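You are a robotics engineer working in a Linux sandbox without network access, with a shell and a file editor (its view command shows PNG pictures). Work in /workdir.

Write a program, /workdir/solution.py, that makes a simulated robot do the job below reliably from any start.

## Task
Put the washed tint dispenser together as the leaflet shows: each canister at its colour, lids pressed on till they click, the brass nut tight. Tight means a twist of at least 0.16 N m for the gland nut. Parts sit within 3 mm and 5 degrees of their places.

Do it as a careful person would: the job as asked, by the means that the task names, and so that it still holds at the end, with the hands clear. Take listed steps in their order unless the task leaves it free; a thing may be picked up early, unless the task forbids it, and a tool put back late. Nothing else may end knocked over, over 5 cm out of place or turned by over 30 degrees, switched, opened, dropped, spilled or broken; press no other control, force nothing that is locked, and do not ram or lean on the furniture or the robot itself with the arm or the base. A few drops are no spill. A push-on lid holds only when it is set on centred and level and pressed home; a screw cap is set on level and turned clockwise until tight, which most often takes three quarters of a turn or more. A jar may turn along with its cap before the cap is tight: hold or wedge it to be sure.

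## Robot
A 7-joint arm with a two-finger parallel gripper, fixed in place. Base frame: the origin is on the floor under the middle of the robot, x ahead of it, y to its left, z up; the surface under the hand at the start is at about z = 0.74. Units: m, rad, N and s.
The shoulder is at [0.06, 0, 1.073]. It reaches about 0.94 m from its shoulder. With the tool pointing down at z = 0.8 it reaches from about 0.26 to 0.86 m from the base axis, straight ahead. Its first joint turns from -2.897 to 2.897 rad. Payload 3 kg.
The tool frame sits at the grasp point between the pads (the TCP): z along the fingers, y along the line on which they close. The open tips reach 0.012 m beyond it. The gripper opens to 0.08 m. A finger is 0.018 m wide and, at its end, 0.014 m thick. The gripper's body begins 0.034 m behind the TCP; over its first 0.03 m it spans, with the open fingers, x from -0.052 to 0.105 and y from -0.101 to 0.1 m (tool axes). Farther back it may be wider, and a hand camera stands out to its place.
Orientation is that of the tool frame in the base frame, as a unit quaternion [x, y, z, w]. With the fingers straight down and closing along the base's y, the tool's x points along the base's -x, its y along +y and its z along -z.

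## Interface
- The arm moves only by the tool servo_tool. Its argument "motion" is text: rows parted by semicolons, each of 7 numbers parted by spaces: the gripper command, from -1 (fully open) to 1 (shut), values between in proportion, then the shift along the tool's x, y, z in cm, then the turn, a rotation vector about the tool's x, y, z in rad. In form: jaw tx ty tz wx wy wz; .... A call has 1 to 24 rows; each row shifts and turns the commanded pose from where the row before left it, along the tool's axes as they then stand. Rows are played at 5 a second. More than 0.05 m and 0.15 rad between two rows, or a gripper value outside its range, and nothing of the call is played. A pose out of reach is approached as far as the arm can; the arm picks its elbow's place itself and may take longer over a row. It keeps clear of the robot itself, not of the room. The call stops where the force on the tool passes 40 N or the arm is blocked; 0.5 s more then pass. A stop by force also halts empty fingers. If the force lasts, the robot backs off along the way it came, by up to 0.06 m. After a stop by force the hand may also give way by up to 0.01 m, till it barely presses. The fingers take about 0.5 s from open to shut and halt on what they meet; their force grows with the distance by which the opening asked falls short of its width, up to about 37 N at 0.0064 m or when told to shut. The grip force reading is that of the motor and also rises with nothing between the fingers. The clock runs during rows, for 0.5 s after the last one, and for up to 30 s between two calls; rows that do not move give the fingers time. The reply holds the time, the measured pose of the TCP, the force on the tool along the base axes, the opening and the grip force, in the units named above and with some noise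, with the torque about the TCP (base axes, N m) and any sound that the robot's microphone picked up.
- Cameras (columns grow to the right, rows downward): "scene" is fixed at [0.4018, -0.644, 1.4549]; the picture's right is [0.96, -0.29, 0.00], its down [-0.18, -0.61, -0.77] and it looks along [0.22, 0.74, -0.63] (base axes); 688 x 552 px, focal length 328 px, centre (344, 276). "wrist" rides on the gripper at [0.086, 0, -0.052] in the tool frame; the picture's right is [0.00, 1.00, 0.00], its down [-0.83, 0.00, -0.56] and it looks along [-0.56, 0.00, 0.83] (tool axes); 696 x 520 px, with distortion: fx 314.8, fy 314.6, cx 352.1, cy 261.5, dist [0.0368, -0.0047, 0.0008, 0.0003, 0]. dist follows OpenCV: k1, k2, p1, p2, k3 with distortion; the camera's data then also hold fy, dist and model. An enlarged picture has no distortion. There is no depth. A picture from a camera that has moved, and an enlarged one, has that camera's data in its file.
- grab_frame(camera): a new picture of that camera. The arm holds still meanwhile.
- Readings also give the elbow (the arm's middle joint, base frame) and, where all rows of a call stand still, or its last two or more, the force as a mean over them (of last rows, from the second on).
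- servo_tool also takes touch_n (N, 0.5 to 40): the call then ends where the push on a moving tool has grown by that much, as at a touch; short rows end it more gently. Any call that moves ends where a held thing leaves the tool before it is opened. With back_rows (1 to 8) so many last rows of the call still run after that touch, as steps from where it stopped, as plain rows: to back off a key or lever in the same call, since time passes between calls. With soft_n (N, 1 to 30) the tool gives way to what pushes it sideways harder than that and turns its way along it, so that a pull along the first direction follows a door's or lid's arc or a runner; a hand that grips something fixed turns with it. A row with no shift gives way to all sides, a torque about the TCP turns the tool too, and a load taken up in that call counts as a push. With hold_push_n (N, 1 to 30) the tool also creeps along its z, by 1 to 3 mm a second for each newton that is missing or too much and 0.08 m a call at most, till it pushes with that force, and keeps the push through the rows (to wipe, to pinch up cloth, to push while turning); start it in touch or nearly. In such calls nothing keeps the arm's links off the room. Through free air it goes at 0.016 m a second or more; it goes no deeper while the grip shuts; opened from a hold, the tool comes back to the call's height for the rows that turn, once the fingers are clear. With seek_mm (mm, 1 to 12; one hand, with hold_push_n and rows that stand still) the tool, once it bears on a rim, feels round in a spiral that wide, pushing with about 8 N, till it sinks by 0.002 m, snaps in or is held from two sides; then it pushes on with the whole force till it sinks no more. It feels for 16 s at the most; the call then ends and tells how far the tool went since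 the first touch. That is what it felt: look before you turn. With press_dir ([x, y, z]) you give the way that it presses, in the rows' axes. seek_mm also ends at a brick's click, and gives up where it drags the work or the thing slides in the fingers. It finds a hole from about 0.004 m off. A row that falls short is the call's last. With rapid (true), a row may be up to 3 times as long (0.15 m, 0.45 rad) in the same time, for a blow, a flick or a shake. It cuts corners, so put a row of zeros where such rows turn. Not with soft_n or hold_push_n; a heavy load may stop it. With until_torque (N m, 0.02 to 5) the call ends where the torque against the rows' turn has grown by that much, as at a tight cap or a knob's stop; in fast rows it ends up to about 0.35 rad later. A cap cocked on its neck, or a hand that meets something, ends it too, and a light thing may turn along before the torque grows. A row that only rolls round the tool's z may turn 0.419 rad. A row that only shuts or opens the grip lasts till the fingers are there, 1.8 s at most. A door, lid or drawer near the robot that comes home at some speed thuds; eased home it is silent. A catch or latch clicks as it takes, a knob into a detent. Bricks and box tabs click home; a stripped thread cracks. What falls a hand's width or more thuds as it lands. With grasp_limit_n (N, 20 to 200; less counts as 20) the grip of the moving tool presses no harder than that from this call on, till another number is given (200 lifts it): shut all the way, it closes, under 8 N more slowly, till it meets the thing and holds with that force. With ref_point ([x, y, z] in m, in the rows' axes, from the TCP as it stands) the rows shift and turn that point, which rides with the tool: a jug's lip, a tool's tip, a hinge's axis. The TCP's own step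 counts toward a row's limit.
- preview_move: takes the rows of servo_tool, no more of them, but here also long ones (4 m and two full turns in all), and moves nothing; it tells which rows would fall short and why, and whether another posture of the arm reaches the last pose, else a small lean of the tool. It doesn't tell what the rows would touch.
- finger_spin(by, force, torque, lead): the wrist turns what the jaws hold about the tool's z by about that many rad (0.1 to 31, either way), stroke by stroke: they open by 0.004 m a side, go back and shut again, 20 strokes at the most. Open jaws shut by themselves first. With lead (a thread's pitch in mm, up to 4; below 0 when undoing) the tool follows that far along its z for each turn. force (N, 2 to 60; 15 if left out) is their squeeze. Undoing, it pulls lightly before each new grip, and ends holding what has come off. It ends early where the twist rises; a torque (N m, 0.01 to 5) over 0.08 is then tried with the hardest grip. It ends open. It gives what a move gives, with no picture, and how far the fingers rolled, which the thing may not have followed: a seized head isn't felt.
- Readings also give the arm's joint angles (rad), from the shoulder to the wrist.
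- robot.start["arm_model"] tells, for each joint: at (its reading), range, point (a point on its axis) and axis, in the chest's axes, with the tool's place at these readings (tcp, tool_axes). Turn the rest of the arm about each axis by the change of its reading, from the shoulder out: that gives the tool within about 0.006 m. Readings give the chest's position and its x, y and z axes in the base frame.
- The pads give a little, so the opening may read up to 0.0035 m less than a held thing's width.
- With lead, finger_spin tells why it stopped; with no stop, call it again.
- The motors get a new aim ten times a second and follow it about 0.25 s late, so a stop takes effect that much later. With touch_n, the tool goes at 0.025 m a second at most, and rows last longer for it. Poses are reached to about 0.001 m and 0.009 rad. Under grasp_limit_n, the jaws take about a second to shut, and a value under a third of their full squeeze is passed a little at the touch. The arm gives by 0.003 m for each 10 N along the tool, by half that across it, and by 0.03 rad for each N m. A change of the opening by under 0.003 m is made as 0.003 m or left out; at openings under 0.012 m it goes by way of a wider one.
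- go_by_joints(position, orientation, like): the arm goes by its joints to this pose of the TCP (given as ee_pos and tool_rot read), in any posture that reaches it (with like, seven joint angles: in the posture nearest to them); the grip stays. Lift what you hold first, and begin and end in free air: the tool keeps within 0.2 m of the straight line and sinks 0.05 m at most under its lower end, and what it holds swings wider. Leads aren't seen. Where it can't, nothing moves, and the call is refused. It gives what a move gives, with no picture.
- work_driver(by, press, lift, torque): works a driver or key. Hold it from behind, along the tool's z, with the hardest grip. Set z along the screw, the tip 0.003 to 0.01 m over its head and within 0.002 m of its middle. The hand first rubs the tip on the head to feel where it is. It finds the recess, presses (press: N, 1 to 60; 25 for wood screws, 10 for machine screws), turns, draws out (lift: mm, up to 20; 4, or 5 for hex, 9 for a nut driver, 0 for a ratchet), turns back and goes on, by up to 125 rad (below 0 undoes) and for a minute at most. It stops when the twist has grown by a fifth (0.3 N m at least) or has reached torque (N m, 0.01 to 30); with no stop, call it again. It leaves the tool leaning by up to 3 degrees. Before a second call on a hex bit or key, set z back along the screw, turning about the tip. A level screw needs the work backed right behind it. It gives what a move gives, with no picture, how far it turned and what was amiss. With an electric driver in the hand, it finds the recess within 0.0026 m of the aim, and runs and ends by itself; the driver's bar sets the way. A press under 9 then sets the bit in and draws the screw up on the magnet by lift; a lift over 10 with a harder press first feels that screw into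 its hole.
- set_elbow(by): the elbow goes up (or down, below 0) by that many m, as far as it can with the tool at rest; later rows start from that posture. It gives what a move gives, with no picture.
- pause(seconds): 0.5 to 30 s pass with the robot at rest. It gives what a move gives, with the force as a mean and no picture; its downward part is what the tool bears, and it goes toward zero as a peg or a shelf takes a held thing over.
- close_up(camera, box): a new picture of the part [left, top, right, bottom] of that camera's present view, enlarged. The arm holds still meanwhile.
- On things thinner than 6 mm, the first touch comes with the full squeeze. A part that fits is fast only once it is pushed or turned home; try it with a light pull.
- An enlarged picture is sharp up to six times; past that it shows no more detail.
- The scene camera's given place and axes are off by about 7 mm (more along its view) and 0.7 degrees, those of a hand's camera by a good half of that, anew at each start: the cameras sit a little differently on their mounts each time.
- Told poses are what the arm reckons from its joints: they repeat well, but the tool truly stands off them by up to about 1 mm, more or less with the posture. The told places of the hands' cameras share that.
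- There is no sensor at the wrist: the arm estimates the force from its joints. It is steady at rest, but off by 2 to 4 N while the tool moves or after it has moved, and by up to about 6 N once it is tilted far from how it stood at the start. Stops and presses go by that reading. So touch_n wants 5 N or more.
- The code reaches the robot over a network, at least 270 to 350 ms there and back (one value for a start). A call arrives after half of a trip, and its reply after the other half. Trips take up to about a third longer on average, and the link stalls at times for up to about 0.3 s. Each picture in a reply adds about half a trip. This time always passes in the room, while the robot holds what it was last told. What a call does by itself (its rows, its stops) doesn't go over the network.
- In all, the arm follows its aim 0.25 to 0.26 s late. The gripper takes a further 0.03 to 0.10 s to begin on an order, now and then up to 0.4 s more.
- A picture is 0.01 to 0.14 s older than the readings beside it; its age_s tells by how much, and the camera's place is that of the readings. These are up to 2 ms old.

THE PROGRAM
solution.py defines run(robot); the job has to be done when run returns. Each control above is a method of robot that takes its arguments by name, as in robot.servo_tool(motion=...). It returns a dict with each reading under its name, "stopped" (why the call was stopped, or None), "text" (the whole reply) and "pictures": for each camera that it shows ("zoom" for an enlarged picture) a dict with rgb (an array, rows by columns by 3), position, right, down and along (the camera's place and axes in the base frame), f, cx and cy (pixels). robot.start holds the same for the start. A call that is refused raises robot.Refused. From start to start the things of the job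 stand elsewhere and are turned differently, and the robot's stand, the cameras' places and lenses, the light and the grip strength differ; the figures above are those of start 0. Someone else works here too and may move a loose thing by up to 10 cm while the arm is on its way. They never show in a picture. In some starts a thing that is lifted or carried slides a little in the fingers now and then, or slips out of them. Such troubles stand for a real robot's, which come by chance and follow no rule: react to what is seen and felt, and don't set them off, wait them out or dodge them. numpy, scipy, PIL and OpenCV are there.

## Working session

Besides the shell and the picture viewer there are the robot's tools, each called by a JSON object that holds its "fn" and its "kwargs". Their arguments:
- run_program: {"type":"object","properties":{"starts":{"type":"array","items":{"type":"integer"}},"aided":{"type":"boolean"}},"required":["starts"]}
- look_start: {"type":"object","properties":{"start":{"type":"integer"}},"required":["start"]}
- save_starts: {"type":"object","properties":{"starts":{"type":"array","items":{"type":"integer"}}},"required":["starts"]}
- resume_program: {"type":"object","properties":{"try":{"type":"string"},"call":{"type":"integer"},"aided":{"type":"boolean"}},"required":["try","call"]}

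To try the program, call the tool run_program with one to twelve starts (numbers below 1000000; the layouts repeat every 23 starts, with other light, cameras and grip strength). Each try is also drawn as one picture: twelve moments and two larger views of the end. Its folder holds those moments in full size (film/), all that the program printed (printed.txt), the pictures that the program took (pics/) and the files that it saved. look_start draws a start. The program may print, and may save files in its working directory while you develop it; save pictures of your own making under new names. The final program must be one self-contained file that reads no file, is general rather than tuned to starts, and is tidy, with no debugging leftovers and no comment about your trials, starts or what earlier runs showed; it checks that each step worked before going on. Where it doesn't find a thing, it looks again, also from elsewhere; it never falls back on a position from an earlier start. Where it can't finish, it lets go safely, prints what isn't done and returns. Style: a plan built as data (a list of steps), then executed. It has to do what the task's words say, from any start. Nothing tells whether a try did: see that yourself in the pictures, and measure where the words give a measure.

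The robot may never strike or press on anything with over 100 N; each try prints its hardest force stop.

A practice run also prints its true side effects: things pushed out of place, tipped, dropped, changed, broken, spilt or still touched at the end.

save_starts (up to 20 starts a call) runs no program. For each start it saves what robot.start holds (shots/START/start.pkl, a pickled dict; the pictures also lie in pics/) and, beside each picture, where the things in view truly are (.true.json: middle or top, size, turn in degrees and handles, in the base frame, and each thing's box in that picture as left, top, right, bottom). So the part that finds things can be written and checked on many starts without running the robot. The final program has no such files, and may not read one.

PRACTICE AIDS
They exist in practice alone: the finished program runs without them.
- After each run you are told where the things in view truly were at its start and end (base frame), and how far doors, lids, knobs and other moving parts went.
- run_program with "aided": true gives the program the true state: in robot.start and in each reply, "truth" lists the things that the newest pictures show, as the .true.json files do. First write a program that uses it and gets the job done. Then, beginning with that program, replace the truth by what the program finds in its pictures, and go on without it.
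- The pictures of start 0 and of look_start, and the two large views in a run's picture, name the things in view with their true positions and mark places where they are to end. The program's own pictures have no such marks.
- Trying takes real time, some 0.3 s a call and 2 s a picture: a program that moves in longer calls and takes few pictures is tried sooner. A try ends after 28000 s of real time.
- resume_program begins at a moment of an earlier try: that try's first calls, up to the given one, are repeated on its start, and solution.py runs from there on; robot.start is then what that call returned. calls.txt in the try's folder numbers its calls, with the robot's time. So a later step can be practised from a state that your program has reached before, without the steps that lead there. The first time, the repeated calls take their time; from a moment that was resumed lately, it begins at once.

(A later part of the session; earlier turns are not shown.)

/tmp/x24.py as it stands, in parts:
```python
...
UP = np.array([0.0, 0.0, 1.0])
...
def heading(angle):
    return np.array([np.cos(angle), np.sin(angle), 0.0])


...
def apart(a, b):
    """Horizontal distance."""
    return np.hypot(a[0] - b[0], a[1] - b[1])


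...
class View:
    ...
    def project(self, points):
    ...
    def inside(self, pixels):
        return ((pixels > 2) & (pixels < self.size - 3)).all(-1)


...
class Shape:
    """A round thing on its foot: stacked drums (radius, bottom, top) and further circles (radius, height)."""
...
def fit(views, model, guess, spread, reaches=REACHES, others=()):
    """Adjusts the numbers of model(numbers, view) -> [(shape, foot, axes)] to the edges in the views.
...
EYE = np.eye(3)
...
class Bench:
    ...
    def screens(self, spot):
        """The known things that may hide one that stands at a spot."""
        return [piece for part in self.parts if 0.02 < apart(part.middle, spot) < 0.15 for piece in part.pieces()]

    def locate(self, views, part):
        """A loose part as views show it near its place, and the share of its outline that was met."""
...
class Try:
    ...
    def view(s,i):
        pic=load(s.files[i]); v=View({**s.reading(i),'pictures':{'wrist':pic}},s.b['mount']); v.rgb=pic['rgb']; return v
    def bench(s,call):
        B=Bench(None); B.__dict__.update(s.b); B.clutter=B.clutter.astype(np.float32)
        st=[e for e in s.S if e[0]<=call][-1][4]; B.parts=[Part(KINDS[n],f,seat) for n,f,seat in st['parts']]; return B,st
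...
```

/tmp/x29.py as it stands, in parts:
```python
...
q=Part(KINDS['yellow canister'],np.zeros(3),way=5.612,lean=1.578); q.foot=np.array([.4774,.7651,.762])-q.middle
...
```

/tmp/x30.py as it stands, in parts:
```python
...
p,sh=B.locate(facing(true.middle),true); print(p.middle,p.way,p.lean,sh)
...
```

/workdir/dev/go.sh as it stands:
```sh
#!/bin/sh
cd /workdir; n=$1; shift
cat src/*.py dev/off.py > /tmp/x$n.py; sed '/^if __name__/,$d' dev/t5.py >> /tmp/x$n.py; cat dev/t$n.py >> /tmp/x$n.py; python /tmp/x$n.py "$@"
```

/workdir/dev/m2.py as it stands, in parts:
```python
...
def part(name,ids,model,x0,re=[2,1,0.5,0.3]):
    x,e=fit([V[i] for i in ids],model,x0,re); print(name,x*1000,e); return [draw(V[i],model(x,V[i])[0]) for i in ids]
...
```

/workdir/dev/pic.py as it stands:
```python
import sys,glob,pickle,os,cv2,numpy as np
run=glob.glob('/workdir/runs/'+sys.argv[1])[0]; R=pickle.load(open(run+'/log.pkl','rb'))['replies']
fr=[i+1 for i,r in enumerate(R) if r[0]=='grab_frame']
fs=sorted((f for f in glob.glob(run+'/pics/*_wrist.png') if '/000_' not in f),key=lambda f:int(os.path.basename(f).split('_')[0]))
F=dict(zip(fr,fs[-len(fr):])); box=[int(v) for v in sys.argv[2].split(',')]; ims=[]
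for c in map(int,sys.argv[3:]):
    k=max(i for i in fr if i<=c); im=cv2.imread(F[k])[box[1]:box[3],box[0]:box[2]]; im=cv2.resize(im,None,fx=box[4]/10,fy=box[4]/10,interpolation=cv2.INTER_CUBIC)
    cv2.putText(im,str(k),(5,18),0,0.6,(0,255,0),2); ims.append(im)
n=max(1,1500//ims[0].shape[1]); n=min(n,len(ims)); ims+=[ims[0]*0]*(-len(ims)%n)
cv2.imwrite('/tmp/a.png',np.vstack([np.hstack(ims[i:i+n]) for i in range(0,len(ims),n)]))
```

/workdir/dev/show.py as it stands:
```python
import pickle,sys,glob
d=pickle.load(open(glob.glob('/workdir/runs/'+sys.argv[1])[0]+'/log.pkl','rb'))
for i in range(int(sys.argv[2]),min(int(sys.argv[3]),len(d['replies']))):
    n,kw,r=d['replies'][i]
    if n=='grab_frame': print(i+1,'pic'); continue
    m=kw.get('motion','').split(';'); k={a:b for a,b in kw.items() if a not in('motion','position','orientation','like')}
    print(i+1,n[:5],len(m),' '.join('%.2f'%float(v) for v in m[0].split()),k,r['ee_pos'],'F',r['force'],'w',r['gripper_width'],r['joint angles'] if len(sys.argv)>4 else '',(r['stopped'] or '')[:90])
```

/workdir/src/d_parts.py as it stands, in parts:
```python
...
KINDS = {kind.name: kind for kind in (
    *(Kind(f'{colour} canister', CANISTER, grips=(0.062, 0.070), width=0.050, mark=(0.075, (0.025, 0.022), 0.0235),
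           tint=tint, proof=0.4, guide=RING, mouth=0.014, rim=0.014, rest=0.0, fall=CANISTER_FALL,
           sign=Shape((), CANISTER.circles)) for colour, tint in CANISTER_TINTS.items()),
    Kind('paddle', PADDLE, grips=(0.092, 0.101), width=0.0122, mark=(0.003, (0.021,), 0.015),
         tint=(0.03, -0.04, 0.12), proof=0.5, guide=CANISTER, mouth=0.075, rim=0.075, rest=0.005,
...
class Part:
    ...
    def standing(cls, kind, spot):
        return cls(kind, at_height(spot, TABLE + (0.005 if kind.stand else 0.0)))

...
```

View /tmp/a.png

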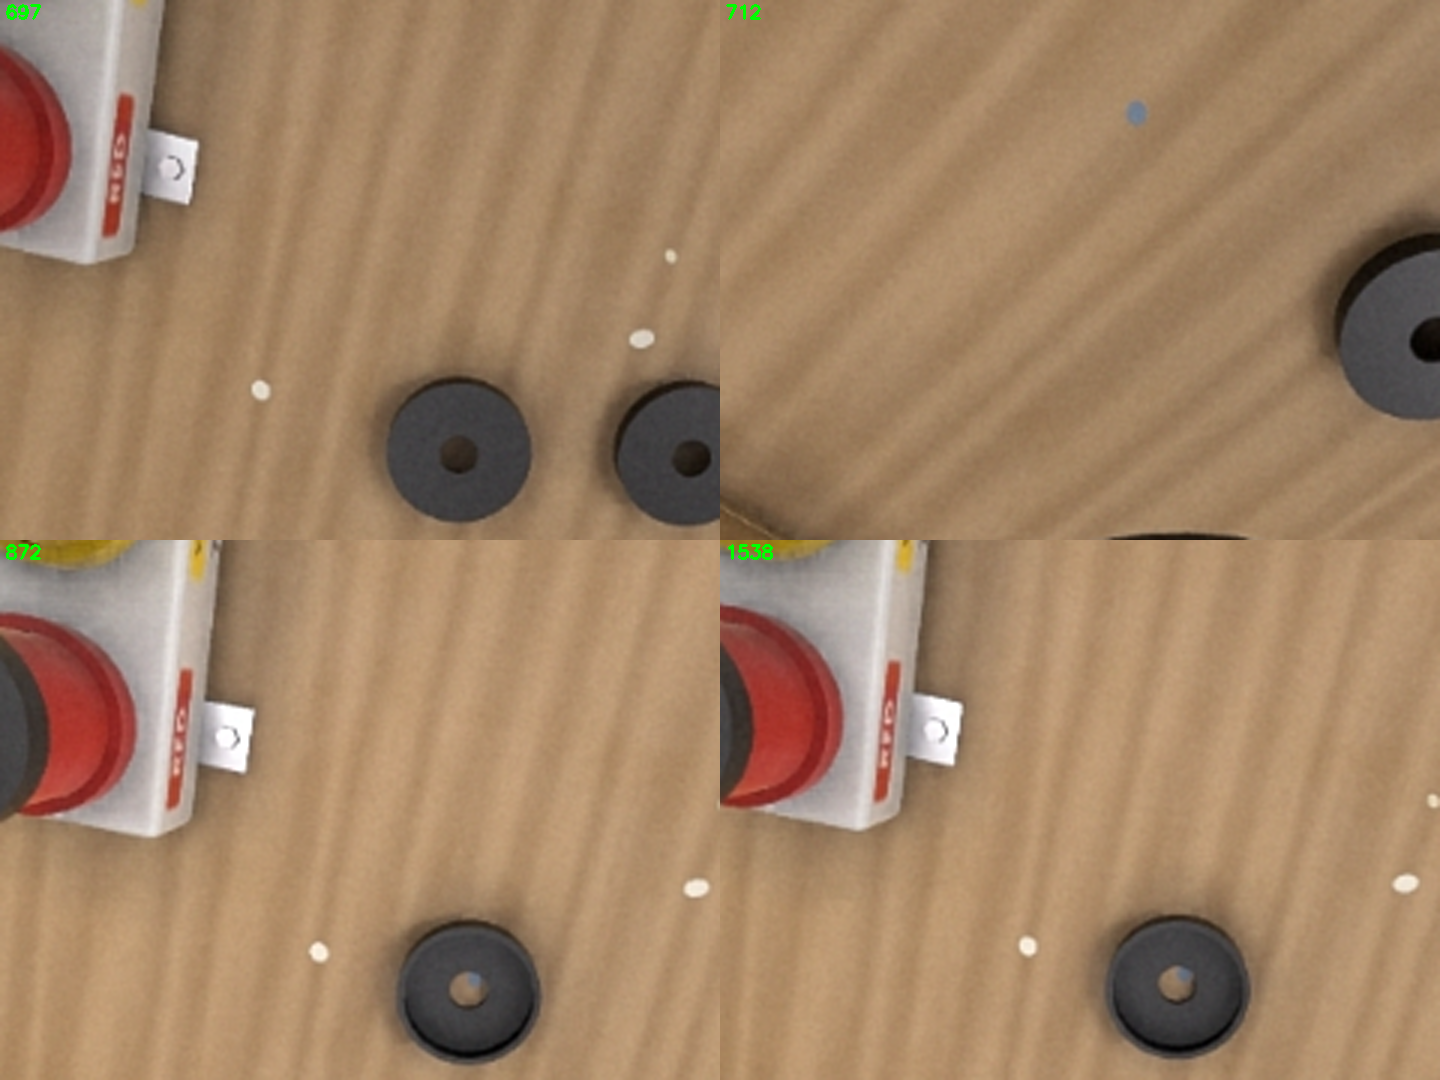

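```bash
cd /workdir && grep -n -E "=====|TROUBLE|HEARD|grip |gripped|locate" runs/042_start26/log.txt | cut -c1-170 | sed -n '/nut barrel/,$p' | head -40; cat dev/off.py; sed '/^if __name__/,$d' dev/t5.py; cat dev/t24.py dev/resume.py dev/r3.py dev/d2.py
```

```text
463:1133 ===== nut barrel
464:1136 grip [623.4 437.3 740.5] cost 0.16 h0.017 o0.049 t0.5 turn 0.1 1.2
465:1140 locate 0.889 [-0.0 -1.1 0.0] 0.0000 0.0000
466:1145 locate 0.591 [-1.2 -1.3 0.0] 0.0000 0.0000
467:1148 gripped 0.0345 <0.1 -0.5 -17.3 t0.504>
482:1177 TROUBLE it would not go in [765.6 394.0 904.1]
496:1210 TROUBLE it would not go in [766.6 395.1 904.0]
498:1221 ===== nut barrel
499:1246 TROUBLE it was not found [548.0 367.3 1029.5]
504:1265 ===== nut barrel
505:1295 grip [586.9 400.4 740.5] cost 0.02 h0.017 o0.049 t0.1 turn 0.5 1.0
506:1299 locate 0.792 [0.3 -0.2 0.0] 0.0000 0.0000
507:1304 locate 0.518 [-0.5 -1.5 0.0] 0.0000 0.0000
508:1307 gripped 0.0351 <-0.1 -0.1 -16.8 t0.100>
558:1530 TROUBLE it does not get tight [761.0 390.5 865.2]
601:1742 TROUBLE it does not get tight [761.1 390.7 866.4]
641:1942 TROUBLE it does not get tight [761.3 389.5 865.4]
681:2142 TROUBLE it does not get tight [761.1 391.0 865.9]
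721:2342 TROUBLE it does not get tight [761.8 391.7 865.4]
import glob, json, sys, time, os
sys.path.insert(0,'/workdir/dev')
from mont import mont
np.set_printoptions(precision=4, suppress=True, linewidth=170)
def load(path):
    pic=json.load(open(path[:-4]+'.json')); pic['rgb']=cv2.imread(path)[:,:,::-1].copy(); return pic
CAMERA_AXES = np.array([[0.0, -0.827, -0.5622], [1.0, 0.0, 0.0], [0.0, -0.5622, 0.827]])
def fake(pic,width):
    A=Rotation.from_matrix(np.c_[pic['right'],pic['down'],pic['along']]@CAMERA_AXES.T)
    return {'pictures':{'wrist':pic},'ee_pos':pic['position']-A.apply(CAMERA_PLACE),'tool_rot':A.as_quat(),'gripper_width':width}
def views_of(run,mount=np.zeros(7),width=0.08):
    out=[]
    for f in sorted(glob.glob(run+'/pics/*_wrist.png')):
        pic=load(f); v=View(fake(pic,width),mount); v.rgb=pic['rgb']; v.name=os.path.basename(f); out.append(v)
    return out
def truth_of(s):
    out={}
    for c in ('scene','wrist'):
        for t in json.load(open(f'/workdir/shots/{s%23}/pics/000_{c}.true.json'))['things']: out[(t['name'],tuple(t['centre']))]=t
    return list(out.values())
def draw(v,pieces,im=None,others=(),k=1):
    im=cv2.resize(v.rgb,None,fx=k,fy=k,interpolation=cv2.INTER_CUBIC) if im is None else im
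    for shape,foot,axes in pieces:
        P,T=outline(v,shape,foot,axes,others)
        for u in v.project(foot+P@axes.T): cv2.circle(im,tuple(np.int32(np.round(((u+0.5)*k-0.5)*16))),14,(0,255,0),-1,cv2.LINE_AA,4)
    return im
RUNS={int(r.split('start')[1]):r for r in sorted(glob.glob('/workdir/runs/02[01]_*'))}
import pickle
class Try:
    def __init__(s,run):
        s.dir=glob.glob(f'/workdir/runs/{run}')[0]; d=pickle.load(open(s.dir+'/log.pkl','rb')); s.R=d['replies']; s.S=[(*e[:4],pickle.loads(e[4])) for e in d['state']]; s.b=d['bench']
        if len(s.b['mount'])==6: s.b['mount']=np.r_[s.b['mount'],s.b['origin'][2]-DECK]
        s.frames=[i for i,r in enumerate(s.R) if r[0]=='grab_frame']; s.files=dict(zip(s.frames,sorted((f for f in glob.glob(s.dir+'/pics/*_wrist.png') if '/000_' not in f),key=lambda f:int(os.path.basename(f).split('_')[0]))))
    def reading(s,i):
        while 'ee_pos' not in s.R[i][2]: i-=1
        return s.R[i][2]
    def view(s,i):
        pic=load(s.files[i]); v=View({**s.reading(i),'pictures':{'wrist':pic}},s.b['mount']); v.rgb=pic['rgb']; return v
    def bench(s,call):
        B=Bench(None); B.__dict__.update(s.b); B.clutter=B.clutter.astype(np.float32)
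        st=[e for e in s.S if e[0]<=call][-1][4]; B.parts=[Part(KINDS[n],f,seat) for n,f,seat in st['parts']]; return B,st
def note(*a): pass
NAMES={'red tint canister':'red canister','yellow tint canister':'yellow canister','blue tint canister':'blue canister','stirring paddle':'paddle','canister lid':'lid','pump plunger':'plunger','gland nut':'nut'}
def disp(s):
    st=pickle.load(open(f'shots/{s}/start.pkl','rb')); v=View(st,np.zeros(7))
    sc,o,a=spot_dispenser(v,(0.6,0.15),0.55); a=np.round(a/(np.pi/4))*np.pi/4
    if abs(a-np.pi/2)<0.1: o=np.array([0.7147+np.round((o[0]-0.71)/0.1)*0.1,-0.1635+np.round((o[1]+0.1635)/0.05)*0.05,0])
    elif abs(a)<0.1: o=np.array([0.5865,-0.0155,0])
    else:
        u,w=heading(a),heading(a+np.pi/2); r=np.array([0.656,0.4956,0]); d=at_height(o,0)-r; o=r+u*np.round(d@u/0.05)*0.05+w*np.round((d@w-0.004)/0.05)*0.05
    return at_height(o,DECK),a,st
def ideal(s):
    o,a,st=disp(s)
    class R: start=st
    J=Job(R); B=J.bench; B.origin,B.angle=o,a; B.corner=o[:2]-MAP_CELL*MAP_CELLS/2
    B.fixed=[(B.spot(x),0.030,DECK+RING_HEIGHT) for x in RING_ALONG.values()]+[(B.spot(BARREL_ALONG,out),0.0045,DECK+0.035) for out in np.linspace(0.015,SPOUT_END,17)]+[(B.spot(BARREL_ALONG),0.0135,DECK+0.07)]
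    B.clutter=B.height_map([(B.spot(0.3685,0.06*k-0.005),0.012,0.877 if k<2 else 0.822) for k in range(4)]+[(B.spot(x,-0.12-d),0.006,TABLE+d*2.2) for x in np.arange(-0.2,0.13,0.008) for d in np.arange(0,0.12,0.008)])
    B.clutter[B.clutter==np.float32(DECK)]=0
    B.parts=[Part.standing(KINDS[NAMES[t['name']]],t['centre']) for t in truth_of(s) if t['name'] in NAMES]
    return J,B
def note(*a):
    if a[0]=='stray' and a[4]>0.40: print('     ',a[1].round(3),'%.2f %.2f share %.2f sign %.2f'%a[2:6],a[6].round(2))
for run,name,call in [a.split(':') for a in sys.argv[1:]]:
    T=Try(run); B,_=T.bench(int(call)); V=[T.view(i) for i in T.frames if i<int(call)][-17:]; t=time.time()
    p=B.stray(V,KINDS[name.replace('_',' ')]); print(run,name,'%.0fs'%(time.time()-t),p and (p.middle.round(3),round(p.way,2),round(p.lean,2)),flush=True)

def restore(robot, run, call):
    import glob
    d = pickle.load(open(glob.glob('/workdir/runs/' + run)[0] + '/log.pkl', 'rb'))
    robot.start['arm_model'] = d['model']
    job = Job(robot); B = job.bench; B.__dict__.update(d['bench']); B.clutter = B.clutter.astype(np.float32)
    if len(B.mount) == 6: B.mount = np.r_[B.mount, B.origin[2] - DECK]
    job.arm.height_error = B.mount[6]; job.arm.read(job.arm.reply); job.arm.aim_here()
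    entry = [e for e in d['state'] if e[0] <= call][-1]; st = pickle.loads(entry[4])
    B.parts = [Part(KINDS[n], f, seat) for n, f, seat in st['parts']]
    index = [i for i, s in enumerate(PLAN) if (s.part, s.seat) == entry[2:4]][0]; kind = KINDS[entry[2]]
    if st['grip']: st['grip'].pop('side', 0)
    job.target = st['target']; job.grip = st['grip'] and Grip(**{**st['grip'], 'goal': st['grip']['goal'] and Part(kind, *st['grip']['goal'])}) if st['grip'] and 'goal' in st['grip'] else None; job.hold = st['hold'] and Hold(kind, *st['hold'])
    if st['part'] is not None:
        job.part = ([p for p in B.parts if np.allclose(p.foot, st['part'])] or [Part(kind, st['part'])])[0]
    jaw = [float(kw['motion'].split()[0]) for n, kw, r in d['replies'][:call] if n == 'servo_tool'][-1]
    job.arm.opening = (1 - jaw) / 2 * FULL_OPENING
    JOB[:] = [job]
    return job, index, [a.__name__ for a in PLAN[index].actions].index(entry[1])
def go_on(job, index, first):
    step = PLAN[index]
    target = job.target
    class Keep(Job):
        target = property(lambda s: s._t, lambda s, v: setattr(s, "_t", target if v is None else v))
    job.__class__ = Keep; job.do(step, first); target = job.target; job.__class__ = Job; job.target = target
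    for step in PLAN[index + 1:]: job.do(step)
def _run(robot):
    job, index, first = restore(robot, '035_start23', 153)
    job.target = None
    for step in PLAN[index:index + 1]: job.do(step)
def _run(robot):
    job = Job(robot); arm, bench = job.arm, job.bench; bench.survey()
    rng = np.random.default_rng(int(1e4 * abs(bench.mount[0] * 1e3))); todo = []
    def drop(job, step):
        if not todo: return
        todo.pop()
        goal = at_height(bench.spot(SEATS[step.seat]), arm.aim[2]); f = rng.uniform(0.05, 0.5)
        rows = arm.rows_to(arm.aim + f * (goal - arm.aim), arm.yaw + f * (job.grip.goal_yaw - arm.yaw), arm.tilt, 0.02)[-22:]
        text = '; '.join(' '.join('%.5f' % v for v in (1 if i < len(rows) - 2 else 1 - 2 * (job.hold.kind.width + 0.01) / 0.08, *r)) for i, r in enumerate(rows))
        arm.read(robot.servo_tool(motion=text)); arm.aim_here(); note('DROP', arm.place); raise Trouble('dropped')
    for step in PLAN[:-1]:
        if step.part == 'lid': continue
        todo[:] = [1]
        try: job.do(replace(step, actions=(*step.actions[:3], drop, *step.actions[3:])))
        except Trouble as t:
            note('GAVE UP', step); job.let_go(step)
ATTEMPTS = 4
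```

```bash
cd /workdir && python dev/pic.py '042_start26' 200,110,500,470,15 1136 1140 1145 1295 1299 1304
```

```text
(no output)
```

View /tmp/a.png

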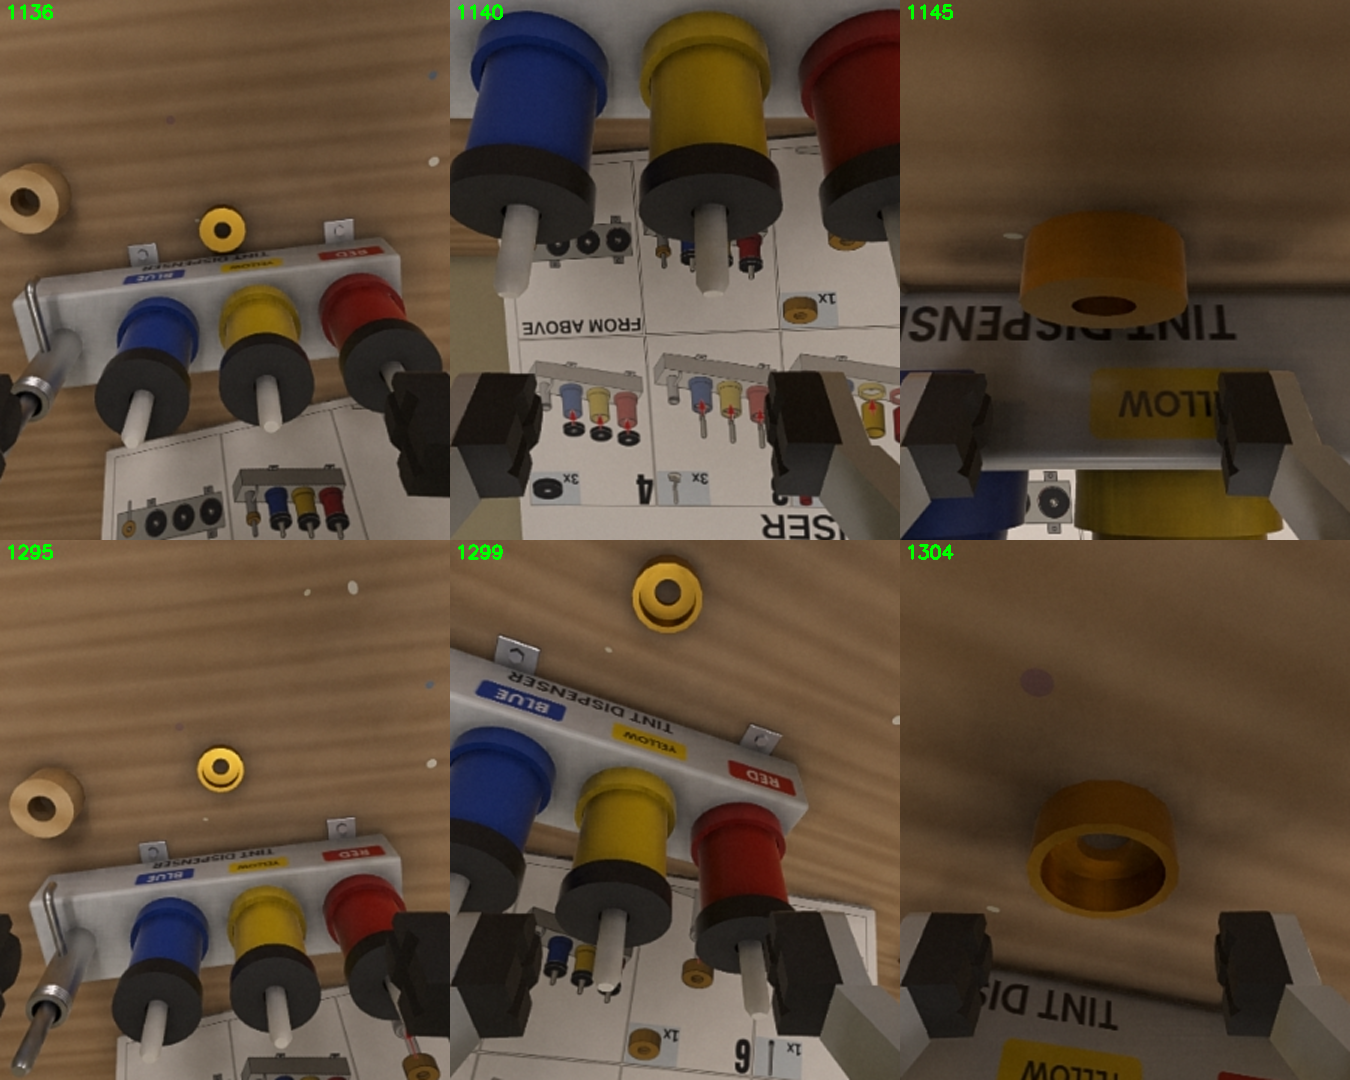

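```bash
cd /workdir && cat > dev/t32.py <<'EOF'
def rimshare(B,v,part,r,reach=0.0006):
    return fit([v], lambda foot,_: [(Shape((),((r,part.kind.height),)), foot, EYE)], part.foot,(1e-5,)*3,(reach,),B.screens(part.middle))[1]
def holeshare(B,v,part):
    return fit([v], lambda foot,_: [(Shape((),part.kind.shape.circles), foot, EYE)], part.foot,(1e-5,)*3,(0.0006,),B.screens(part.middle))[1]
for run,name,spot,lo,hi,rs in (('043_start36','lid',(0.739,0.142),714,1100,(0.0248,0.0252,0.0256,0.026)),('042_start26','nut',(0.5869,0.4004),1221,1306,(0.0138,0.0142,0.0146,0.015))):
    T=Try(run); B,_=T.bench(hi); kind=KINDS[name]; B.parts=[p for p in B.parts if p.seat]
    for i in [i for i in T.frames if lo<i<hi][:26]:
        v=T.view(i); g=Part.standing(kind,np.array(spot))
        if not v.inside(v.project(g.middle)): continue
        marks=[p for p in B.standing(v,[kind]) if apart(p.foot,g.foot)<0.01]
        bare_=Part(replace(kind,shape=Shape(kind.shape.drums)),g.foot); p,sh=B.locate([v],bare_); p.kind=kind
        tint=v.tint([p.foot+kind.height*UP+kind.mark[2]*heading(a) for a in np.arange(0,6.28,.25)])-B.grey
        print(name,i+1,'d%.2f'%np.linalg.norm(v.eye-g.foot),len(marks),'drum %.2f up %.2f'%(sh,B.locate([v],g)[1]),'hole %.2f'%holeshare(B,v,p),np.round([rimshare(B,v,p,r) for r in rs],2),tint.round(2),(1000*(p.foot-g.foot)).round(1))
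EOF
dev/go.sh 32
```

```text
lid 720 d0.39 1 drum 0.77 up 0.65 hole 0.08 [0.26 0.41 0.46 0.4 ] [-0.02  0.01] [-1.4  0.4  0. ]
lid 724 d0.34 1 drum 0.93 up 0.81 hole 0.12 [0.11 0.52 0.91 0.22] [-0.01  0.03] [-1.8  0.9  0. ]
lid 727 d0.45 0 drum 0.65 up 0.58 hole 0.22 [0.77 0.74 0.71 0.62] [-0.01  0.03] [-2.2  0.4  0. ]
lid 730 d0.40 0 drum 0.00 up 0.00 hole 0.00 [0. 0. 0. 0.] [ 0.08 -0.11] [0. 0. 0.]
lid 733 d0.42 0 drum 0.75 up 0.67 hole 0.25 [0.31 0.32 0.22 0.19] [0.01 0.04] [-1.6  0.2  0. ]
lid 736 d0.39 1 drum 0.76 up 0.67 hole 0.17 [0.28 0.63 0.77 0.68] [0.   0.04] [-1.3  0.5  0. ]
lid 740 d0.28 1 drum 0.96 up 0.81 hole 0.08 [0.   0.46 0.99 0.36] [0.   0.04] [-1.4  0.4  0. ]
lid 751 d0.28 1 drum 0.96 up 0.81 hole 0.08 [0.   0.57 0.98 0.2 ] [-0.    0.03] [-1.6  0.6  0. ]
lid 755 d0.40 0 drum 0.17 up 0.15 hole 0.05 [0.1  0.08 0.06 0.07] [ 0.03 -0.01] [-0.3 -0.6  0. ]
lid 758 d0.38 0 drum 0.12 up 0.12 hole 0.08 [0.03 0.04 0.05 0.08] [0.03 0.  ] [0.5 0.3 0. ]
lid 786 d0.39 0 drum 0.73 up 0.67 hole 0.27 [0.29 0.37 0.39 0.44] [-0.02  0.03] [-2.   0.4  0. ]
lid 791 d0.38 1 drum 0.83 up 0.70 hole 0.13 [0.27 0.45 0.53 0.45] [-0.    0.03] [-1.8  0.5  0. ]
lid 794 d0.61 0 drum 0.72 up 0.66 hole 0.20 [0.2  0.13 0.09 0.16] [0.01 0.04] [-1.9  0.4  0. ]
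lid 797 d0.50 0 drum 0.65 up 0.56 hole 0.09 [0.21 0.23 0.19 0.25] [0.   0.04] [-1.8  0.3  0. ]
lid 800 d0.42 1 drum 0.65 up 0.55 hole 0.10 [0.24 0.61 0.78 0.77] [0.   0.05] [-1.3  0.7  0. ]
lid 803 d0.41 1 drum 0.65 up 0.62 hole 0.36 [0.33 0.42 0.58 0.39] [-0.    0.05] [-1.7  0.7  0. ]
lid 806 d0.38 1 drum 0.83 up 0.72 hole 0.16 [0.28 0.46 0.51 0.43] [0.01 0.05] [-1.3  0.6  0. ]
lid 809 d0.61 0 drum 0.69 up 0.63 hole 0.33 [0.24 0.17 0.14 0.22] [0.   0.04] [-2.   0.3  0. ]
lid 812 d0.50 0 drum 0.67 up 0.57 hole 0.08 [0.26 0.23 0.18 0.24] [-0.01  0.03] [-1.7  0.6  0. ]
lid 815 d0.42 1 drum 0.69 up 0.56 hole 0.10 [0.3  0.57 0.75 0.66] [-0.01  0.04] [-1.4  0.6  0. ]
lid 818 d0.41 1 drum 0.69 up 0.65 hole 0.30 [0.34 0.43 0.52 0.36] [-0.    0.04] [-1.7  0.9  0. ]
lid 821 d0.38 1 drum 0.76 up 0.69 hole 0.12 [0.3  0.47 0.57 0.5 ] [0.01 0.05] [-1.7  0.5  0. ]
lid 824 d0.61 0 drum 0.75 up 0.69 hole 0.26 [0.19 0.13 0.13 0.16] [-0.    0.04] [-2.   0.3  0. ]
lid 827 d0.50 0 drum 0.68 up 0.60 hole 0.12 [0.24 0.32 0.34 0.39] [0.   0.04] [-1.6  0.5  0. ]
lid 830 d0.42 1 drum 0.72 up 0.61 hole 0.10 [0.31 0.57 0.75 0.68] [-0.    0.04] [-1.2  0.7  0. ]
nut 1224 d0.37 1 drum 0.83 up 0.73 hole 0.27 [0.02 0.43 0.73 0.73] [ 0.26 -1.17] [0.6 0.3 0. ]
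nut 1227 d0.38 1 drum 0.92 up 0.81 hole 0.23 [0.02 0.47 0.59 0.62] [ 0.22 -1.08] [0.  0.2 0. ]
nut 1231 d0.49 0 drum 0.83 up 0.74 hole 0.26 [0.52 0.92 0.92 0.67] [ 0.42 -1.63] [0.3 0.6 0. ]
nut 1234 d0.46 1 drum 0.80 up 0.65 hole 0.00 [0.62 0.78 0.76 0.75] [ 0.34 -1.48] [-0.   0.6  0. ]
nut 1237 d0.38 1 drum 0.92 up 0.78 hole 0.13 [0.15 0.49 0.78 0.71] [ 0.23 -1.1 ] [0.  0.4 0. ]
nut 1240 d0.49 0 drum 0.84 up 0.75 hole 0.25 [0.33 0.86 0.9  0.81] [ 0.42 -1.77] [0.3 0.9 0. ]
nut 1243 d0.46 1 drum 0.79 up 0.68 hole 0.13 [0.58 0.76 0.78 0.75] [ 0.35 -1.45] [0.2 0.4 0. ]
nut 1246 d0.38 1 drum 0.92 up 0.80 hole 0.20 [0.06 0.41 0.82 0.71] [ 0.23 -1.11] [-0.1  0.1  0. ]
nut 1252 d0.40 1 drum 0.94 up 0.80 hole 0.13 [0.42 0.8  0.96 0.96] [ 0.28 -1.22] [0.1 0.2 0. ]
nut 1262 d0.32 1 drum 0.91 up 0.80 hole 0.27 [0.01 0.43 0.61 0.63] [ 0.28 -1.15] [0.1 0.3 0. ]
nut 1265 d0.35 1 drum 0.96 up 0.82 hole 0.22 [0.4  0.96 0.9  0.77] [ 0.37 -2.11] [0.5 0.3 0. ]
nut 1269 d0.49 0 drum 0.85 up 0.75 hole 0.26 [0.38 0.82 0.92 0.77] [ 0.4  -1.75] [0.3 0.8 0. ]
nut 1272 d0.46 1 drum 0.77 up 0.64 hole 0.07 [0.5  0.8  0.76 0.75] [ 0.35 -1.43] [0.2 0.8 0. ]
nut 1276 d0.48 1 drum 0.69 up 0.61 hole 0.20 [0.35 0.65 0.63 0.58] [ 0.48 -1.66] [-0.2  0.1  0. ]
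nut 1280 d0.54 0 drum 0.91 up 0.81 hole 0.29 [0.25 0.63 0.71 0.6 ] [ 0.49 -2.09] [ 0.1 -0.   0. ]
nut 1286 d0.47 0 drum 0.93 up 0.80 hole 0.17 [0.   0.49 0.69 0.67] [ 0.44 -1.77] [0.2 0.4 0. ]
nut 1289 d0.42 1 drum 0.93 up 0.80 hole 0.14 [0.02 0.63 1.   1.  ] [ 0.35 -1.27] [0.1 0.5 0. ]
nut 1292 d0.40 1 drum 0.88 up 0.76 hole 0.23 [0.   0.31 0.57 0.58] [ 0.25 -1.12] [0.4 0.6 0. ]
nut 1295 d0.38 1 drum 0.91 up 0.81 hole 0.36 [0.15 0.41 0.61 0.6 ] [ 0.22 -1.1 ] [0.2 0.1 0. ]
nut 1299 d0.27 1 drum 0.91 up 0.79 hole 0.25 [0.01 0.46 0.69 0.67] [ 0.28 -1.14] [ 0.4 -0.   0. ]
nut 1304 d0.12 0 drum 0.85 up 0.72 hole 0.09 [0.09 0.91 0.99 0.61] [ 0.52 -2.1 ] [ 0.  -1.1  0. ]
```

```bash
cd /workdir && cat > dev/t33.py <<'EOF'
from multiprocessing import Pool
def rimshare(B,v,part,r,reach=0.0006):
    return fit([v], lambda foot,_: [(Shape((),((r,part.kind.height),)), foot, EYE)], part.foot,(1e-5,)*3,(reach,),B.screens(part.middle))[1]
def one(run):
    try: T=Try(run)
    except Exception as e: return []
    out=[]
    for (c,act,name,seat,st) in T.S:
        if act=='take' and name in('lid','nut') and st['part'] is not None:
            B,_=T.bench(c); i=max(i for i in T.frames if i<c); v=T.view(i); kind=KINDS[name]
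            p=Part(kind,st['part']); q,sh=B.locate([v],Part(replace(kind,shape=Shape(kind.shape.drums)),p.foot)); q.kind=kind
            out.append((name,run,i+1,rimshare(B,v,p,kind.shape.circles[0][0]),rimshare(B,v,q,0.0256 if name=='lid' else 0.0146)))
    return out
runs=[os.path.basename(r) for r in sorted(glob.glob('/workdir/runs/0[34]*')) if os.path.exists(r+'/log.pkl')]
with Pool(4) as P: R=sum(P.map(one,runs),[])
for name in('lid','nut'):
    X=[r for r in R if r[0]==name]; print(name,len(X))
    print(' hole',np.sort([r[3] for r in X]).round(2)[:14]); print(' rim',np.sort([r[4] for r in X]).round(2)[-14:])
    for r in sorted(X,key=lambda r:r[3]-r[4])[:5]: print('  ',r)
EOF
nproc; time dev/go.sh 33
```

```text
2
lid 111
 hole [0.43 0.47 0.6  0.6  0.63 0.63 0.63 0.67 0.67 0.67 0.67 0.67 0.67 0.7 ]
 rim [0.01 0.01 0.01 0.01 0.02 0.02 0.02 0.02 0.02 0.03 0.03 0.04 0.04 0.07]
   ('lid', '030_start9', 383, np.float32(0.43333334), np.float32(0.014061293))
   ('lid', '030_start9', 425, np.float32(0.46666667), np.float32(0.0))
   ('lid', '036_start17', 366, np.float32(0.6), np.float32(0.0))
   ('lid', '036_start23', 322, np.float32(0.6), np.float32(0.0))
   ('lid', '036_start17', 423, np.float32(0.6297369), np.float32(0.0))
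nut 32
 hole [0.2  0.27 0.3  0.33 0.33 0.37 0.37 0.4  0.5  0.53 0.57 0.57 0.57 0.67]
 rim [0.   0.   0.   0.   0.   0.   0.02 0.02 0.03 0.04 0.04 0.08 0.08 0.55]
   ('nut', '042_start26', 1295, np.float32(0.32962048), np.float32(0.54901963))
   ('nut', '030_start9', 552, np.float32(0.2), np.float32(0.0))
   ('nut', '035_start31', 530, np.float32(0.26666668), np.float32(0.02552129))
   ('nut', '032_start7', 565, np.float32(0.3), np.float32(0.0))
   ('nut', '032_start21', 526, np.float32(0.36666667), np.float32(0.04128405))
real	0m2.284s
user	0m3.906s
sys	0m0.263s
```

```bash
cd /workdir && head -60 runs/043_start36/log.txt | grep -v -E " stray " | cut -c1-200; grep -v " stray " runs/043_start36/log.txt | sed -n 1,70p | cut -c1-200 | tail -50
```

```text
73 SURVEY 0.812 11 12
73 ===== red canister red
79 grip [822.5 -26.2 740.5] cost 0.01 h0.062 o0.064 t0.0 turn 0.5 0.5
83 locate 0.860 [-0.2 -0.1 0.0] 0.0000 0.0000
87 locate 0.702 [-0.1 -0.7 0.0] 0.0000 0.0000
90 gripped 0.0500 <0.4 -0.7 -62.4 t-0.004>
91 TROUBLE it slipped out of the fingers [821.8 -26.4 910.1]
98 ===== red canister red
156 move red canister [822.6 39.9 762.6] 1.601 1.575 0.0252 0.0000 0.0000 0.0130
161 locate 0.887 [-1.2 1.4 0.8] -0.0059 1.598
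166 locate 0.916 [0.2 -0.6 1.3] -0.0023 1.581
169 gripped 0.0489 <0.8 -0.2 -13.4 t1.581>
170 TROUBLE it slipped out of the fingers [821.9 15.8 854.2]
178 ===== red canister red
264 set down [585.9 235.8 765.5] 0.922 1.570 [-1.0 -0.4 45.1] [0.2, -0.4, 0.8] [0.278, 0.487, 0.124, 2.133, -0.183, 0.611, -0.377]
264 TROUBLE something is in the way of setting it down [570.8 215.9 810.7]
274 set down [536.0 135.8 765.5] 0.778 1.570 [-0.0 -0.4 14.6] [-0.9, -1.6, 2.6] [0.178, 0.408, 0.063, 2.409, -0.169, 0.398, -0.384]
277 ===== red canister red
338 move red canister [512.2 108.7 761.1] 0.791 1.604 0.0245 0.0000 -0.1000 0.0620
342 locate 0.822 [-1.3 0.4 0.1] -0.0009 1.606
347 locate 0.760 [0.3 -0.7 3.7] 0.0019 1.602
350 gripped 0.0491 <-0.1 0.5 -61.6 t1.499>
357 set down [485.9 385.8 765.5] 2.236 1.570 [-0.5 0.6 -0.8] [0.0, -1.1, 3.8] [0.595, 0.637, 0.176, 2.056, -0.396, 0.496, -1.14]
364 move red canister [486.7 386.5 764.4] 2.217 1.574 0.196 0 -0.700 0.0620
370 locate 0.643 [0.4 -0.5 -1.3] 0.0011 1.580
375 locate 0.925 [0.0 0.9 -0.7] 0.0055 1.573
378 gripped 0.0491 <-0.4 0.3 -62.6 t0.876>
381 watch 0.0491 <-1.9 -0.1 -63.4 t0.878> 0.770 [0.77, 0.78, 0.38, 0.28, 0.25, 0.23]
388 set down [536.0 135.8 778.0] 0.0000 0.0000 [0.1 0.3 0.5] [1.6, -2.2, 2.0] [0.232, 0.674, -0.161, 1.878, 0.634, 1.405, -2.806]
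396 grip [536.4 135.4 740.5] cost 0.01 h0.062 o0.064 t0.0 turn 0.5 0.5
400 locate 0.818 [0.2 -0.3 0.0] 0.0000 0.0000
404 locate 0.813 [-0.3 -0.1 0.0] 0.0000 0.0000
407 gripped 0.0500 <0.5 -0.3 -62.8 t0.004>
410 watch 0.0500 <0.8 0.3 -63.2 t0.001> 0.898 [0.9, 0.58, 0.46, 0.44, 0.44, 0.41]
414 watch 0.0500 <0.9 0.2 -63.1 t0.000> 0.908 [0.91, 0.58, 0.46, 0.43, 0.44, 0.44]
414 target 0.981 [0.1 0.0 -0.2]
417 watch 0.0500 <0.8 0.2 -63.3 t0.000> 0.898 [0.9, 0.57, 0.47, 0.45, 0.5, 0.4]
417 target 0.906 [0.0 -0.1 0.1]
422 miss 5 [0.1 0.2 -15.7]
423 lower True -0.0004 [-0.2 -0.6 0.4] [-0.1, -1.1, 2.7]
428 sits 0.968 [-0.1 0.5 -0.3]
430 ===== yellow canister yellow
433 grip [805.4 -187.2 740.5] cost 0.44 h0.070 o0.058 t0.0 turn 1.3 0.5
438 locate 0.817 [0.0 -0.5 0.0] 0.0000 0.0000
442 locate 0.760 [-0.1 -0.4 0.0] 0.0000 0.0000
445 gripped 0.0494 <0.2 1.0 -70.5 t0.003>
448 watch 0.0494 <1.1 0.2 -71.3 t-0.005> 0.904 [0.9, 0.59, 0.4, 0.38, 0.39, 0.35]
453 watch 0.0494 <1.0 0.2 -71.2 t-0.004> 0.911 [0.91, 0.56, 0.41, 0.42, 0.45, 0.39]
453 target 0.939 [0.2 -0.1 -0.1]
456 watch 0.0494 <1.1 0.2 -71.1 t-0.005> 0.944 [0.94, 0.58, 0.43, 0.45, 0.47, 0.43]
456 target 0.908 [-0.0 0.0 -0.0]
466 miss 9 [-0.5 -0.3 -15.7]
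467 lower True -0.0003 [-0.6 0.1 0.3] [-0.8, -0.9, 2.1]
472 sits 0.940 [-0.8 -0.1 -0.6]
474 ===== blue canister blue
477 grip [760.5 75.7 740.5] cost 0.01 h0.062 o0.064 t0.0 turn 0.1 0.5
481 locate 0.841 [0.0 0.2 0.0] 0.0000 0.0000
485 locate 0.765 [-0.3 -0.4 0.0] 0.0000 0.0000
488 gripped 0.0497 <-0.2 0.3 -62.2 t-0.004>
491 watch 0.0497 <0.5 0.3 -62.6 t-0.007> 0.923 [0.92, 0.58, 0.44, 0.42, 0.43, 0.41]
495 watch 0.0497 <0.7 0.3 -62.8 t-0.005> 0.902 [0.9, 0.58, 0.45, 0.44, 0.45, 0.43]
495 target 0.976 [-0.1 -0.1 -0.1]
498 watch 0.0497 <0.8 0.3 -62.7 t-0.005> 0.917 [0.92, 0.58, 0.42, 0.55, 0.51, 0.4]
498 target 0.966 [0.1 0.0 0.1]
```

```bash
cd /workdir && python dev/show.py 043_start36 166 182 | cut -c1-230; grep -v " stray " runs/043_start36/log.txt | awk '$1>=178 && $1<=277' | cut -c1-200; python dev/show.py 043_start36 245 277 | cut -c1-200
```

```text
167 servo 3 -0.60 0.06 -0.03 0.40 0.00 0.00 0.00 {} [0.8226, 0.0161, 0.8093] F [-0.4, -0.7, 1.2] w 0.064  
168 servo 18 -0.60 0.00 0.00 0.28 0.00 0.00 0.00 {'touch_n': 6} [0.8223, 0.0166, 0.7646] F [0.8, -1.0, 0.9] w 0.064  
169 servo 2 1.00 0.00 0.00 0.00 0.00 0.00 0.00 {} [0.8222, 0.0166, 0.7647] F [0.7, -1.1, 0.8] w 0.0489  
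170 servo 8 1.00 0.00 0.00 -2.34 0.00 0.00 0.00 {} [0.8219, 0.0158, 0.8534] F [-0.1, -0.9, 0.8] w 0.0  stopped in row 4: the held thing left the tool; the commanded pose is now the measured one
171 servo 2 1.00 0.00 0.00 0.00 0.00 0.00 0.00 {} [0.8219, 0.0158, 0.8534] F [0.3, -0.9, 0.8] w 0.0  
172 servo 4 1.00 0.00 0.00 -2.39 0.00 -0.00 0.00 {} [0.822, 0.016, 0.9494] F [0.2, -0.1, 0.3] w 0.0  
173 servo 2 1.00 0.01 -0.00 -4.00 0.00 0.00 0.00 {} [0.8219, 0.0158, 1.0281] F [0.0, -1.3, -0.3] w 0.0  
174 servo 2 -1.00 0.00 0.00 0.00 0.00 0.00 0.00 {} [0.8219, 0.0158, 1.0289] F [-0.1, -1.4, 0.7] w 0.0799  
175 servo 8 -1.00 -0.00 0.28 -0.00 -0.00 0.02 0.10 {} [0.799, 0.0155, 1.029] F [0.2, 0.0, 0.6] w 0.0799  
176 servo 8 -1.00 0.19 0.20 0.03 -0.02 0.02 0.10 {} [0.757, 0.0149, 1.029] F [0.6, -0.6, 0.8] w 0.0799  
177 pause 1  {'seconds': 0.5} [0.7572, 0.0148, 1.0289] F [0.5, -0.3, 0.6] w 0.0799  
178 pic
179 servo 13 -1.00 3.15 1.92 0.65 0.02 -0.01 -0.05 {} [0.3351, 0.2567, 1.0687] F [1.4, -0.4, 0.2] w 0.0799  
180 pause 1  {'seconds': 0.5} [0.3361, 0.2562, 1.0691] F [1.5, -0.4, 0.5] w 0.0799  
181 pic
182 servo 5 -1.00 -2.64 -2.49 -0.53 -0.01 0.00 0.05 {} [0.5201, 0.2561, 1.0689] F [-0.1, 0.0, 0.7] w 0.0799  
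178 ===== red canister red
236 move red canister [822.7 31.2 762.0] 1.666 1.575 0.0239 0.0000 -0.1000 0.0130
241 locate 0.864 [-1.2 1.4 1.1] -0.0011 1.598
246 locate 0.896 [0.2 -0.6 1.5] 0.0004 1.583
249 gripped 0.0486 <0.2 0.5 -13.4 t1.484>
256 set down [585.9 335.8 765.5] 1.068 1.570 [-0.3 -1.0 47.0] [0.4, -1.5, 0.0] [0.386, 0.588, 0.171, 1.95, -0.216, 0.693, -0.361]
256 TROUBLE something is in the way of setting it down [574.4 313.4 812.7]
264 set down [585.9 235.8 765.5] 0.922 1.570 [-1.0 -0.4 45.1] [0.2, -0.4, 0.8] [0.278, 0.487, 0.124, 2.133, -0.183, 0.611, -0.377]
264 TROUBLE something is in the way of setting it down [570.8 215.9 810.7]
274 set down [536.0 135.8 765.5] 0.778 1.570 [-0.0 -0.4 14.6] [-0.9, -1.6, 2.6] [0.178, 0.408, 0.063, 2.409, -0.169, 0.398, -0.384]
277 ===== red canister red
246 pic
247 servo 3 -0.60 0.05 -0.01 0.41 0.00 0.00 0.00 {} [0.8243, 0.0074, 0.8077] F [0.2, 0.1, 0.8] w 0.0637  
248 servo 17 -0.60 -0.03 0.00 0.29 0.00 0.00 0.00 {'touch_n': 6} [0.8244, 0.008, 0.764] F [-0.5, -1.0, 1.2] w 0.0637  
249 servo 2 1.00 0.00 0.00 0.00 0.00 0.00 0.00 {} [0.8245, 0.008, 0.764] F [-0.6, -0.9, 1.0] w 0.0486  
250 servo 8 1.00 0.23 0.00 -2.31 0.00 0.00 0.00 {} [0.8241, 0.0079, 0.9498] F [0.4, -1.1, -0.7] w 0.0486  
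251 servo 20 1.00 -1.64 1.09 -0.16 -0.00 -0.00 0.03 {} [0.5748, 0.3147, 0.9495] F [-0.6, -0.6, 0.1] w 0.0486  
252 servo 1 1.00 0.00 0.00 0.00 0.00 0.00 0.00 {} [0.5749, 0.3147, 0.9497] F [-0.4, -0.4, 0.4] w 0.0486  
253 servo 3 1.00 -0.00 0.00 0.40 0.00 0.00 0.00 {} [0.5748, 0.3146, 0.9462] F [-0.6, -0.7, 0.4] w 0.0486  
254 servo 24 1.00 -0.03 0.00 0.40 0.00 0.00 0.00 {'touch_n': 6} [0.5749, 0.3138, 0.8498] F [-0.3, -0.7, 0.2] w 0.0486  
255 servo 24 1.00 -0.03 0.00 0.40 0.00 0.00 0.00 {'touch_n': 6} [0.575, 0.3138, 0.8124] F [0.0, -0.8, -0.4] w 0.0481  stopped in row 12: the force on the tool changed by as much as was asked; the comm
256 servo 15 1.00 -0.03 0.00 0.39 -0.00 -0.00 -0.00 {'touch_n': 6} [0.5744, 0.3134, 0.8119] F [0.4, -1.5, 0.0] w 0.0481  stopped in row 3: the force on the tool changed by as much as was asked; the co
257 servo 2 1.00 0.00 0.00 0.00 0.00 0.00 0.00 {} [0.5746, 0.3135, 0.8121] F [0.5, -1.4, -0.1] w 0.0481  
258 servo 6 1.00 0.19 -0.01 -2.28 -0.00 -0.00 -0.00 {} [0.5742, 0.3135, 0.9495] F [1.7, -0.9, -0.3] w 0.0481  
259 servo 6 1.00 1.43 -0.74 0.12 -0.00 0.00 0.02 {} [0.5721, 0.2161, 0.9496] F [-0.3, -0.5, -0.3] w 0.0481  
260 servo 1 1.00 0.00 0.00 0.00 0.00 0.00 0.00 {} [0.5722, 0.2161, 0.9496] F [-0.3, -0.6, -0.7] w 0.0481  
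261 servo 3 1.00 -0.02 0.04 0.40 0.00 0.00 0.00 {} [0.5722, 0.2162, 0.9448] F [0.0, -0.5, 0.4] w 0.0481  
262 servo 24 1.00 -0.03 0.00 0.39 0.00 0.00 0.00 {'touch_n': 6} [0.5711, 0.2153, 0.8517] F [0.5, -0.9, 0.2] w 0.0481  
263 servo 24 1.00 -0.03 0.00 0.39 0.00 0.00 0.00 {'touch_n': 6} [0.5706, 0.2157, 0.8108] F [1.0, -0.2, 0.9] w 0.0481  stopped in row 13: the force on the tool changed by as much as was asked; the comm
264 servo 14 1.00 -0.04 -0.00 0.39 0.01 -0.00 0.00 {'touch_n': 6} [0.5708, 0.2159, 0.8099] F [0.2, -0.4, 0.8] w 0.0481  stopped in row 3: the force on the tool changed by as much as was asked; the com
265 servo 2 1.00 0.00 0.00 0.00 0.00 0.00 0.00 {} [0.5709, 0.216, 0.8101] F [0.3, -0.4, 0.7] w 0.0481  
266 servo 6 1.00 0.21 -0.00 -2.31 -0.00 -0.00 -0.00 {} [0.5695, 0.215, 0.9489] F [0.4, -0.6, 0.5] w 0.0481  
267 servo 6 1.00 1.78 -0.31 0.16 -0.00 -0.00 0.02 {} [0.5199, 0.1183, 0.9487] F [-0.8, -0.9, -0.3] w 0.0481  
268 servo 1 1.00 0.00 0.00 0.00 0.00 0.00 0.00 {} [0.5195, 0.1184, 0.949] F [-0.5, -1.0, -0.1] w 0.0481  
269 servo 3 1.00 -0.02 0.03 0.40 0.00 0.00 0.00 {} [0.5194, 0.1185, 0.9448] F [-0.3, -1.4, -0.3] w 0.0481  
270 servo 24 1.00 -0.03 0.00 0.39 0.00 0.00 0.00 {'touch_n': 6} [0.5192, 0.1189, 0.8503] F [0.6, -1.7, 1.1] w 0.0481  
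271 servo 24 1.00 -0.03 0.00 0.39 0.00 0.00 0.00 {'touch_n': 6} [0.5199, 0.1185, 0.8083] F [-0.2, -1.7, 1.2] w 0.0481  stopped in row 13: the force on the tool changed by as much as was asked; the com
272 servo 14 1.00 -0.02 0.01 0.38 -0.01 -0.00 -0.00 {'touch_n': 6} [0.5189, 0.1186, 0.805] F [-0.5, -1.1, 0.8] w 0.0481  stopped in row 3: the force on the tool changed by as much as was asked; the co
273 servo 13 1.00 -0.03 -0.00 0.38 0.01 -0.00 0.00 {'touch_n': 6} [0.5191, 0.1186, 0.78] F [0.2, -1.1, 0.9] w 0.0481  stopped in row 9: the force on the tool changed by as much as was asked; the comma
274 servo 7 1.00 -0.02 0.01 0.34 -0.01 -0.00 -0.00 {'touch_n': 6} [0.5191, 0.1181, 0.7795] F [-0.9, -1.6, 2.6] w 0.0481  stopped in row 3: the force on the tool changed by as much as was asked; the co
275 servo 2 -0.40 0.00 0.00 0.00 0.00 0.00 0.00 {} [0.5191, 0.1183, 0.7795] F [-0.3, -1.4, 0.9] w 0.0559  
276 servo 7 -0.40 0.20 0.01 -2.42 0.00 -0.00 0.00 {} [0.5184, 0.1179, 0.9498] F [0.8, -1.0, 0.1] w 0.0559  
277 servo 2 -0.40 0.32 -0.00 -3.99 0.00 0.00 0.00 {} [0.5191, 0.1178, 1.0297] F [-0.6, -0.7, -0.4] w 0.0559  
```

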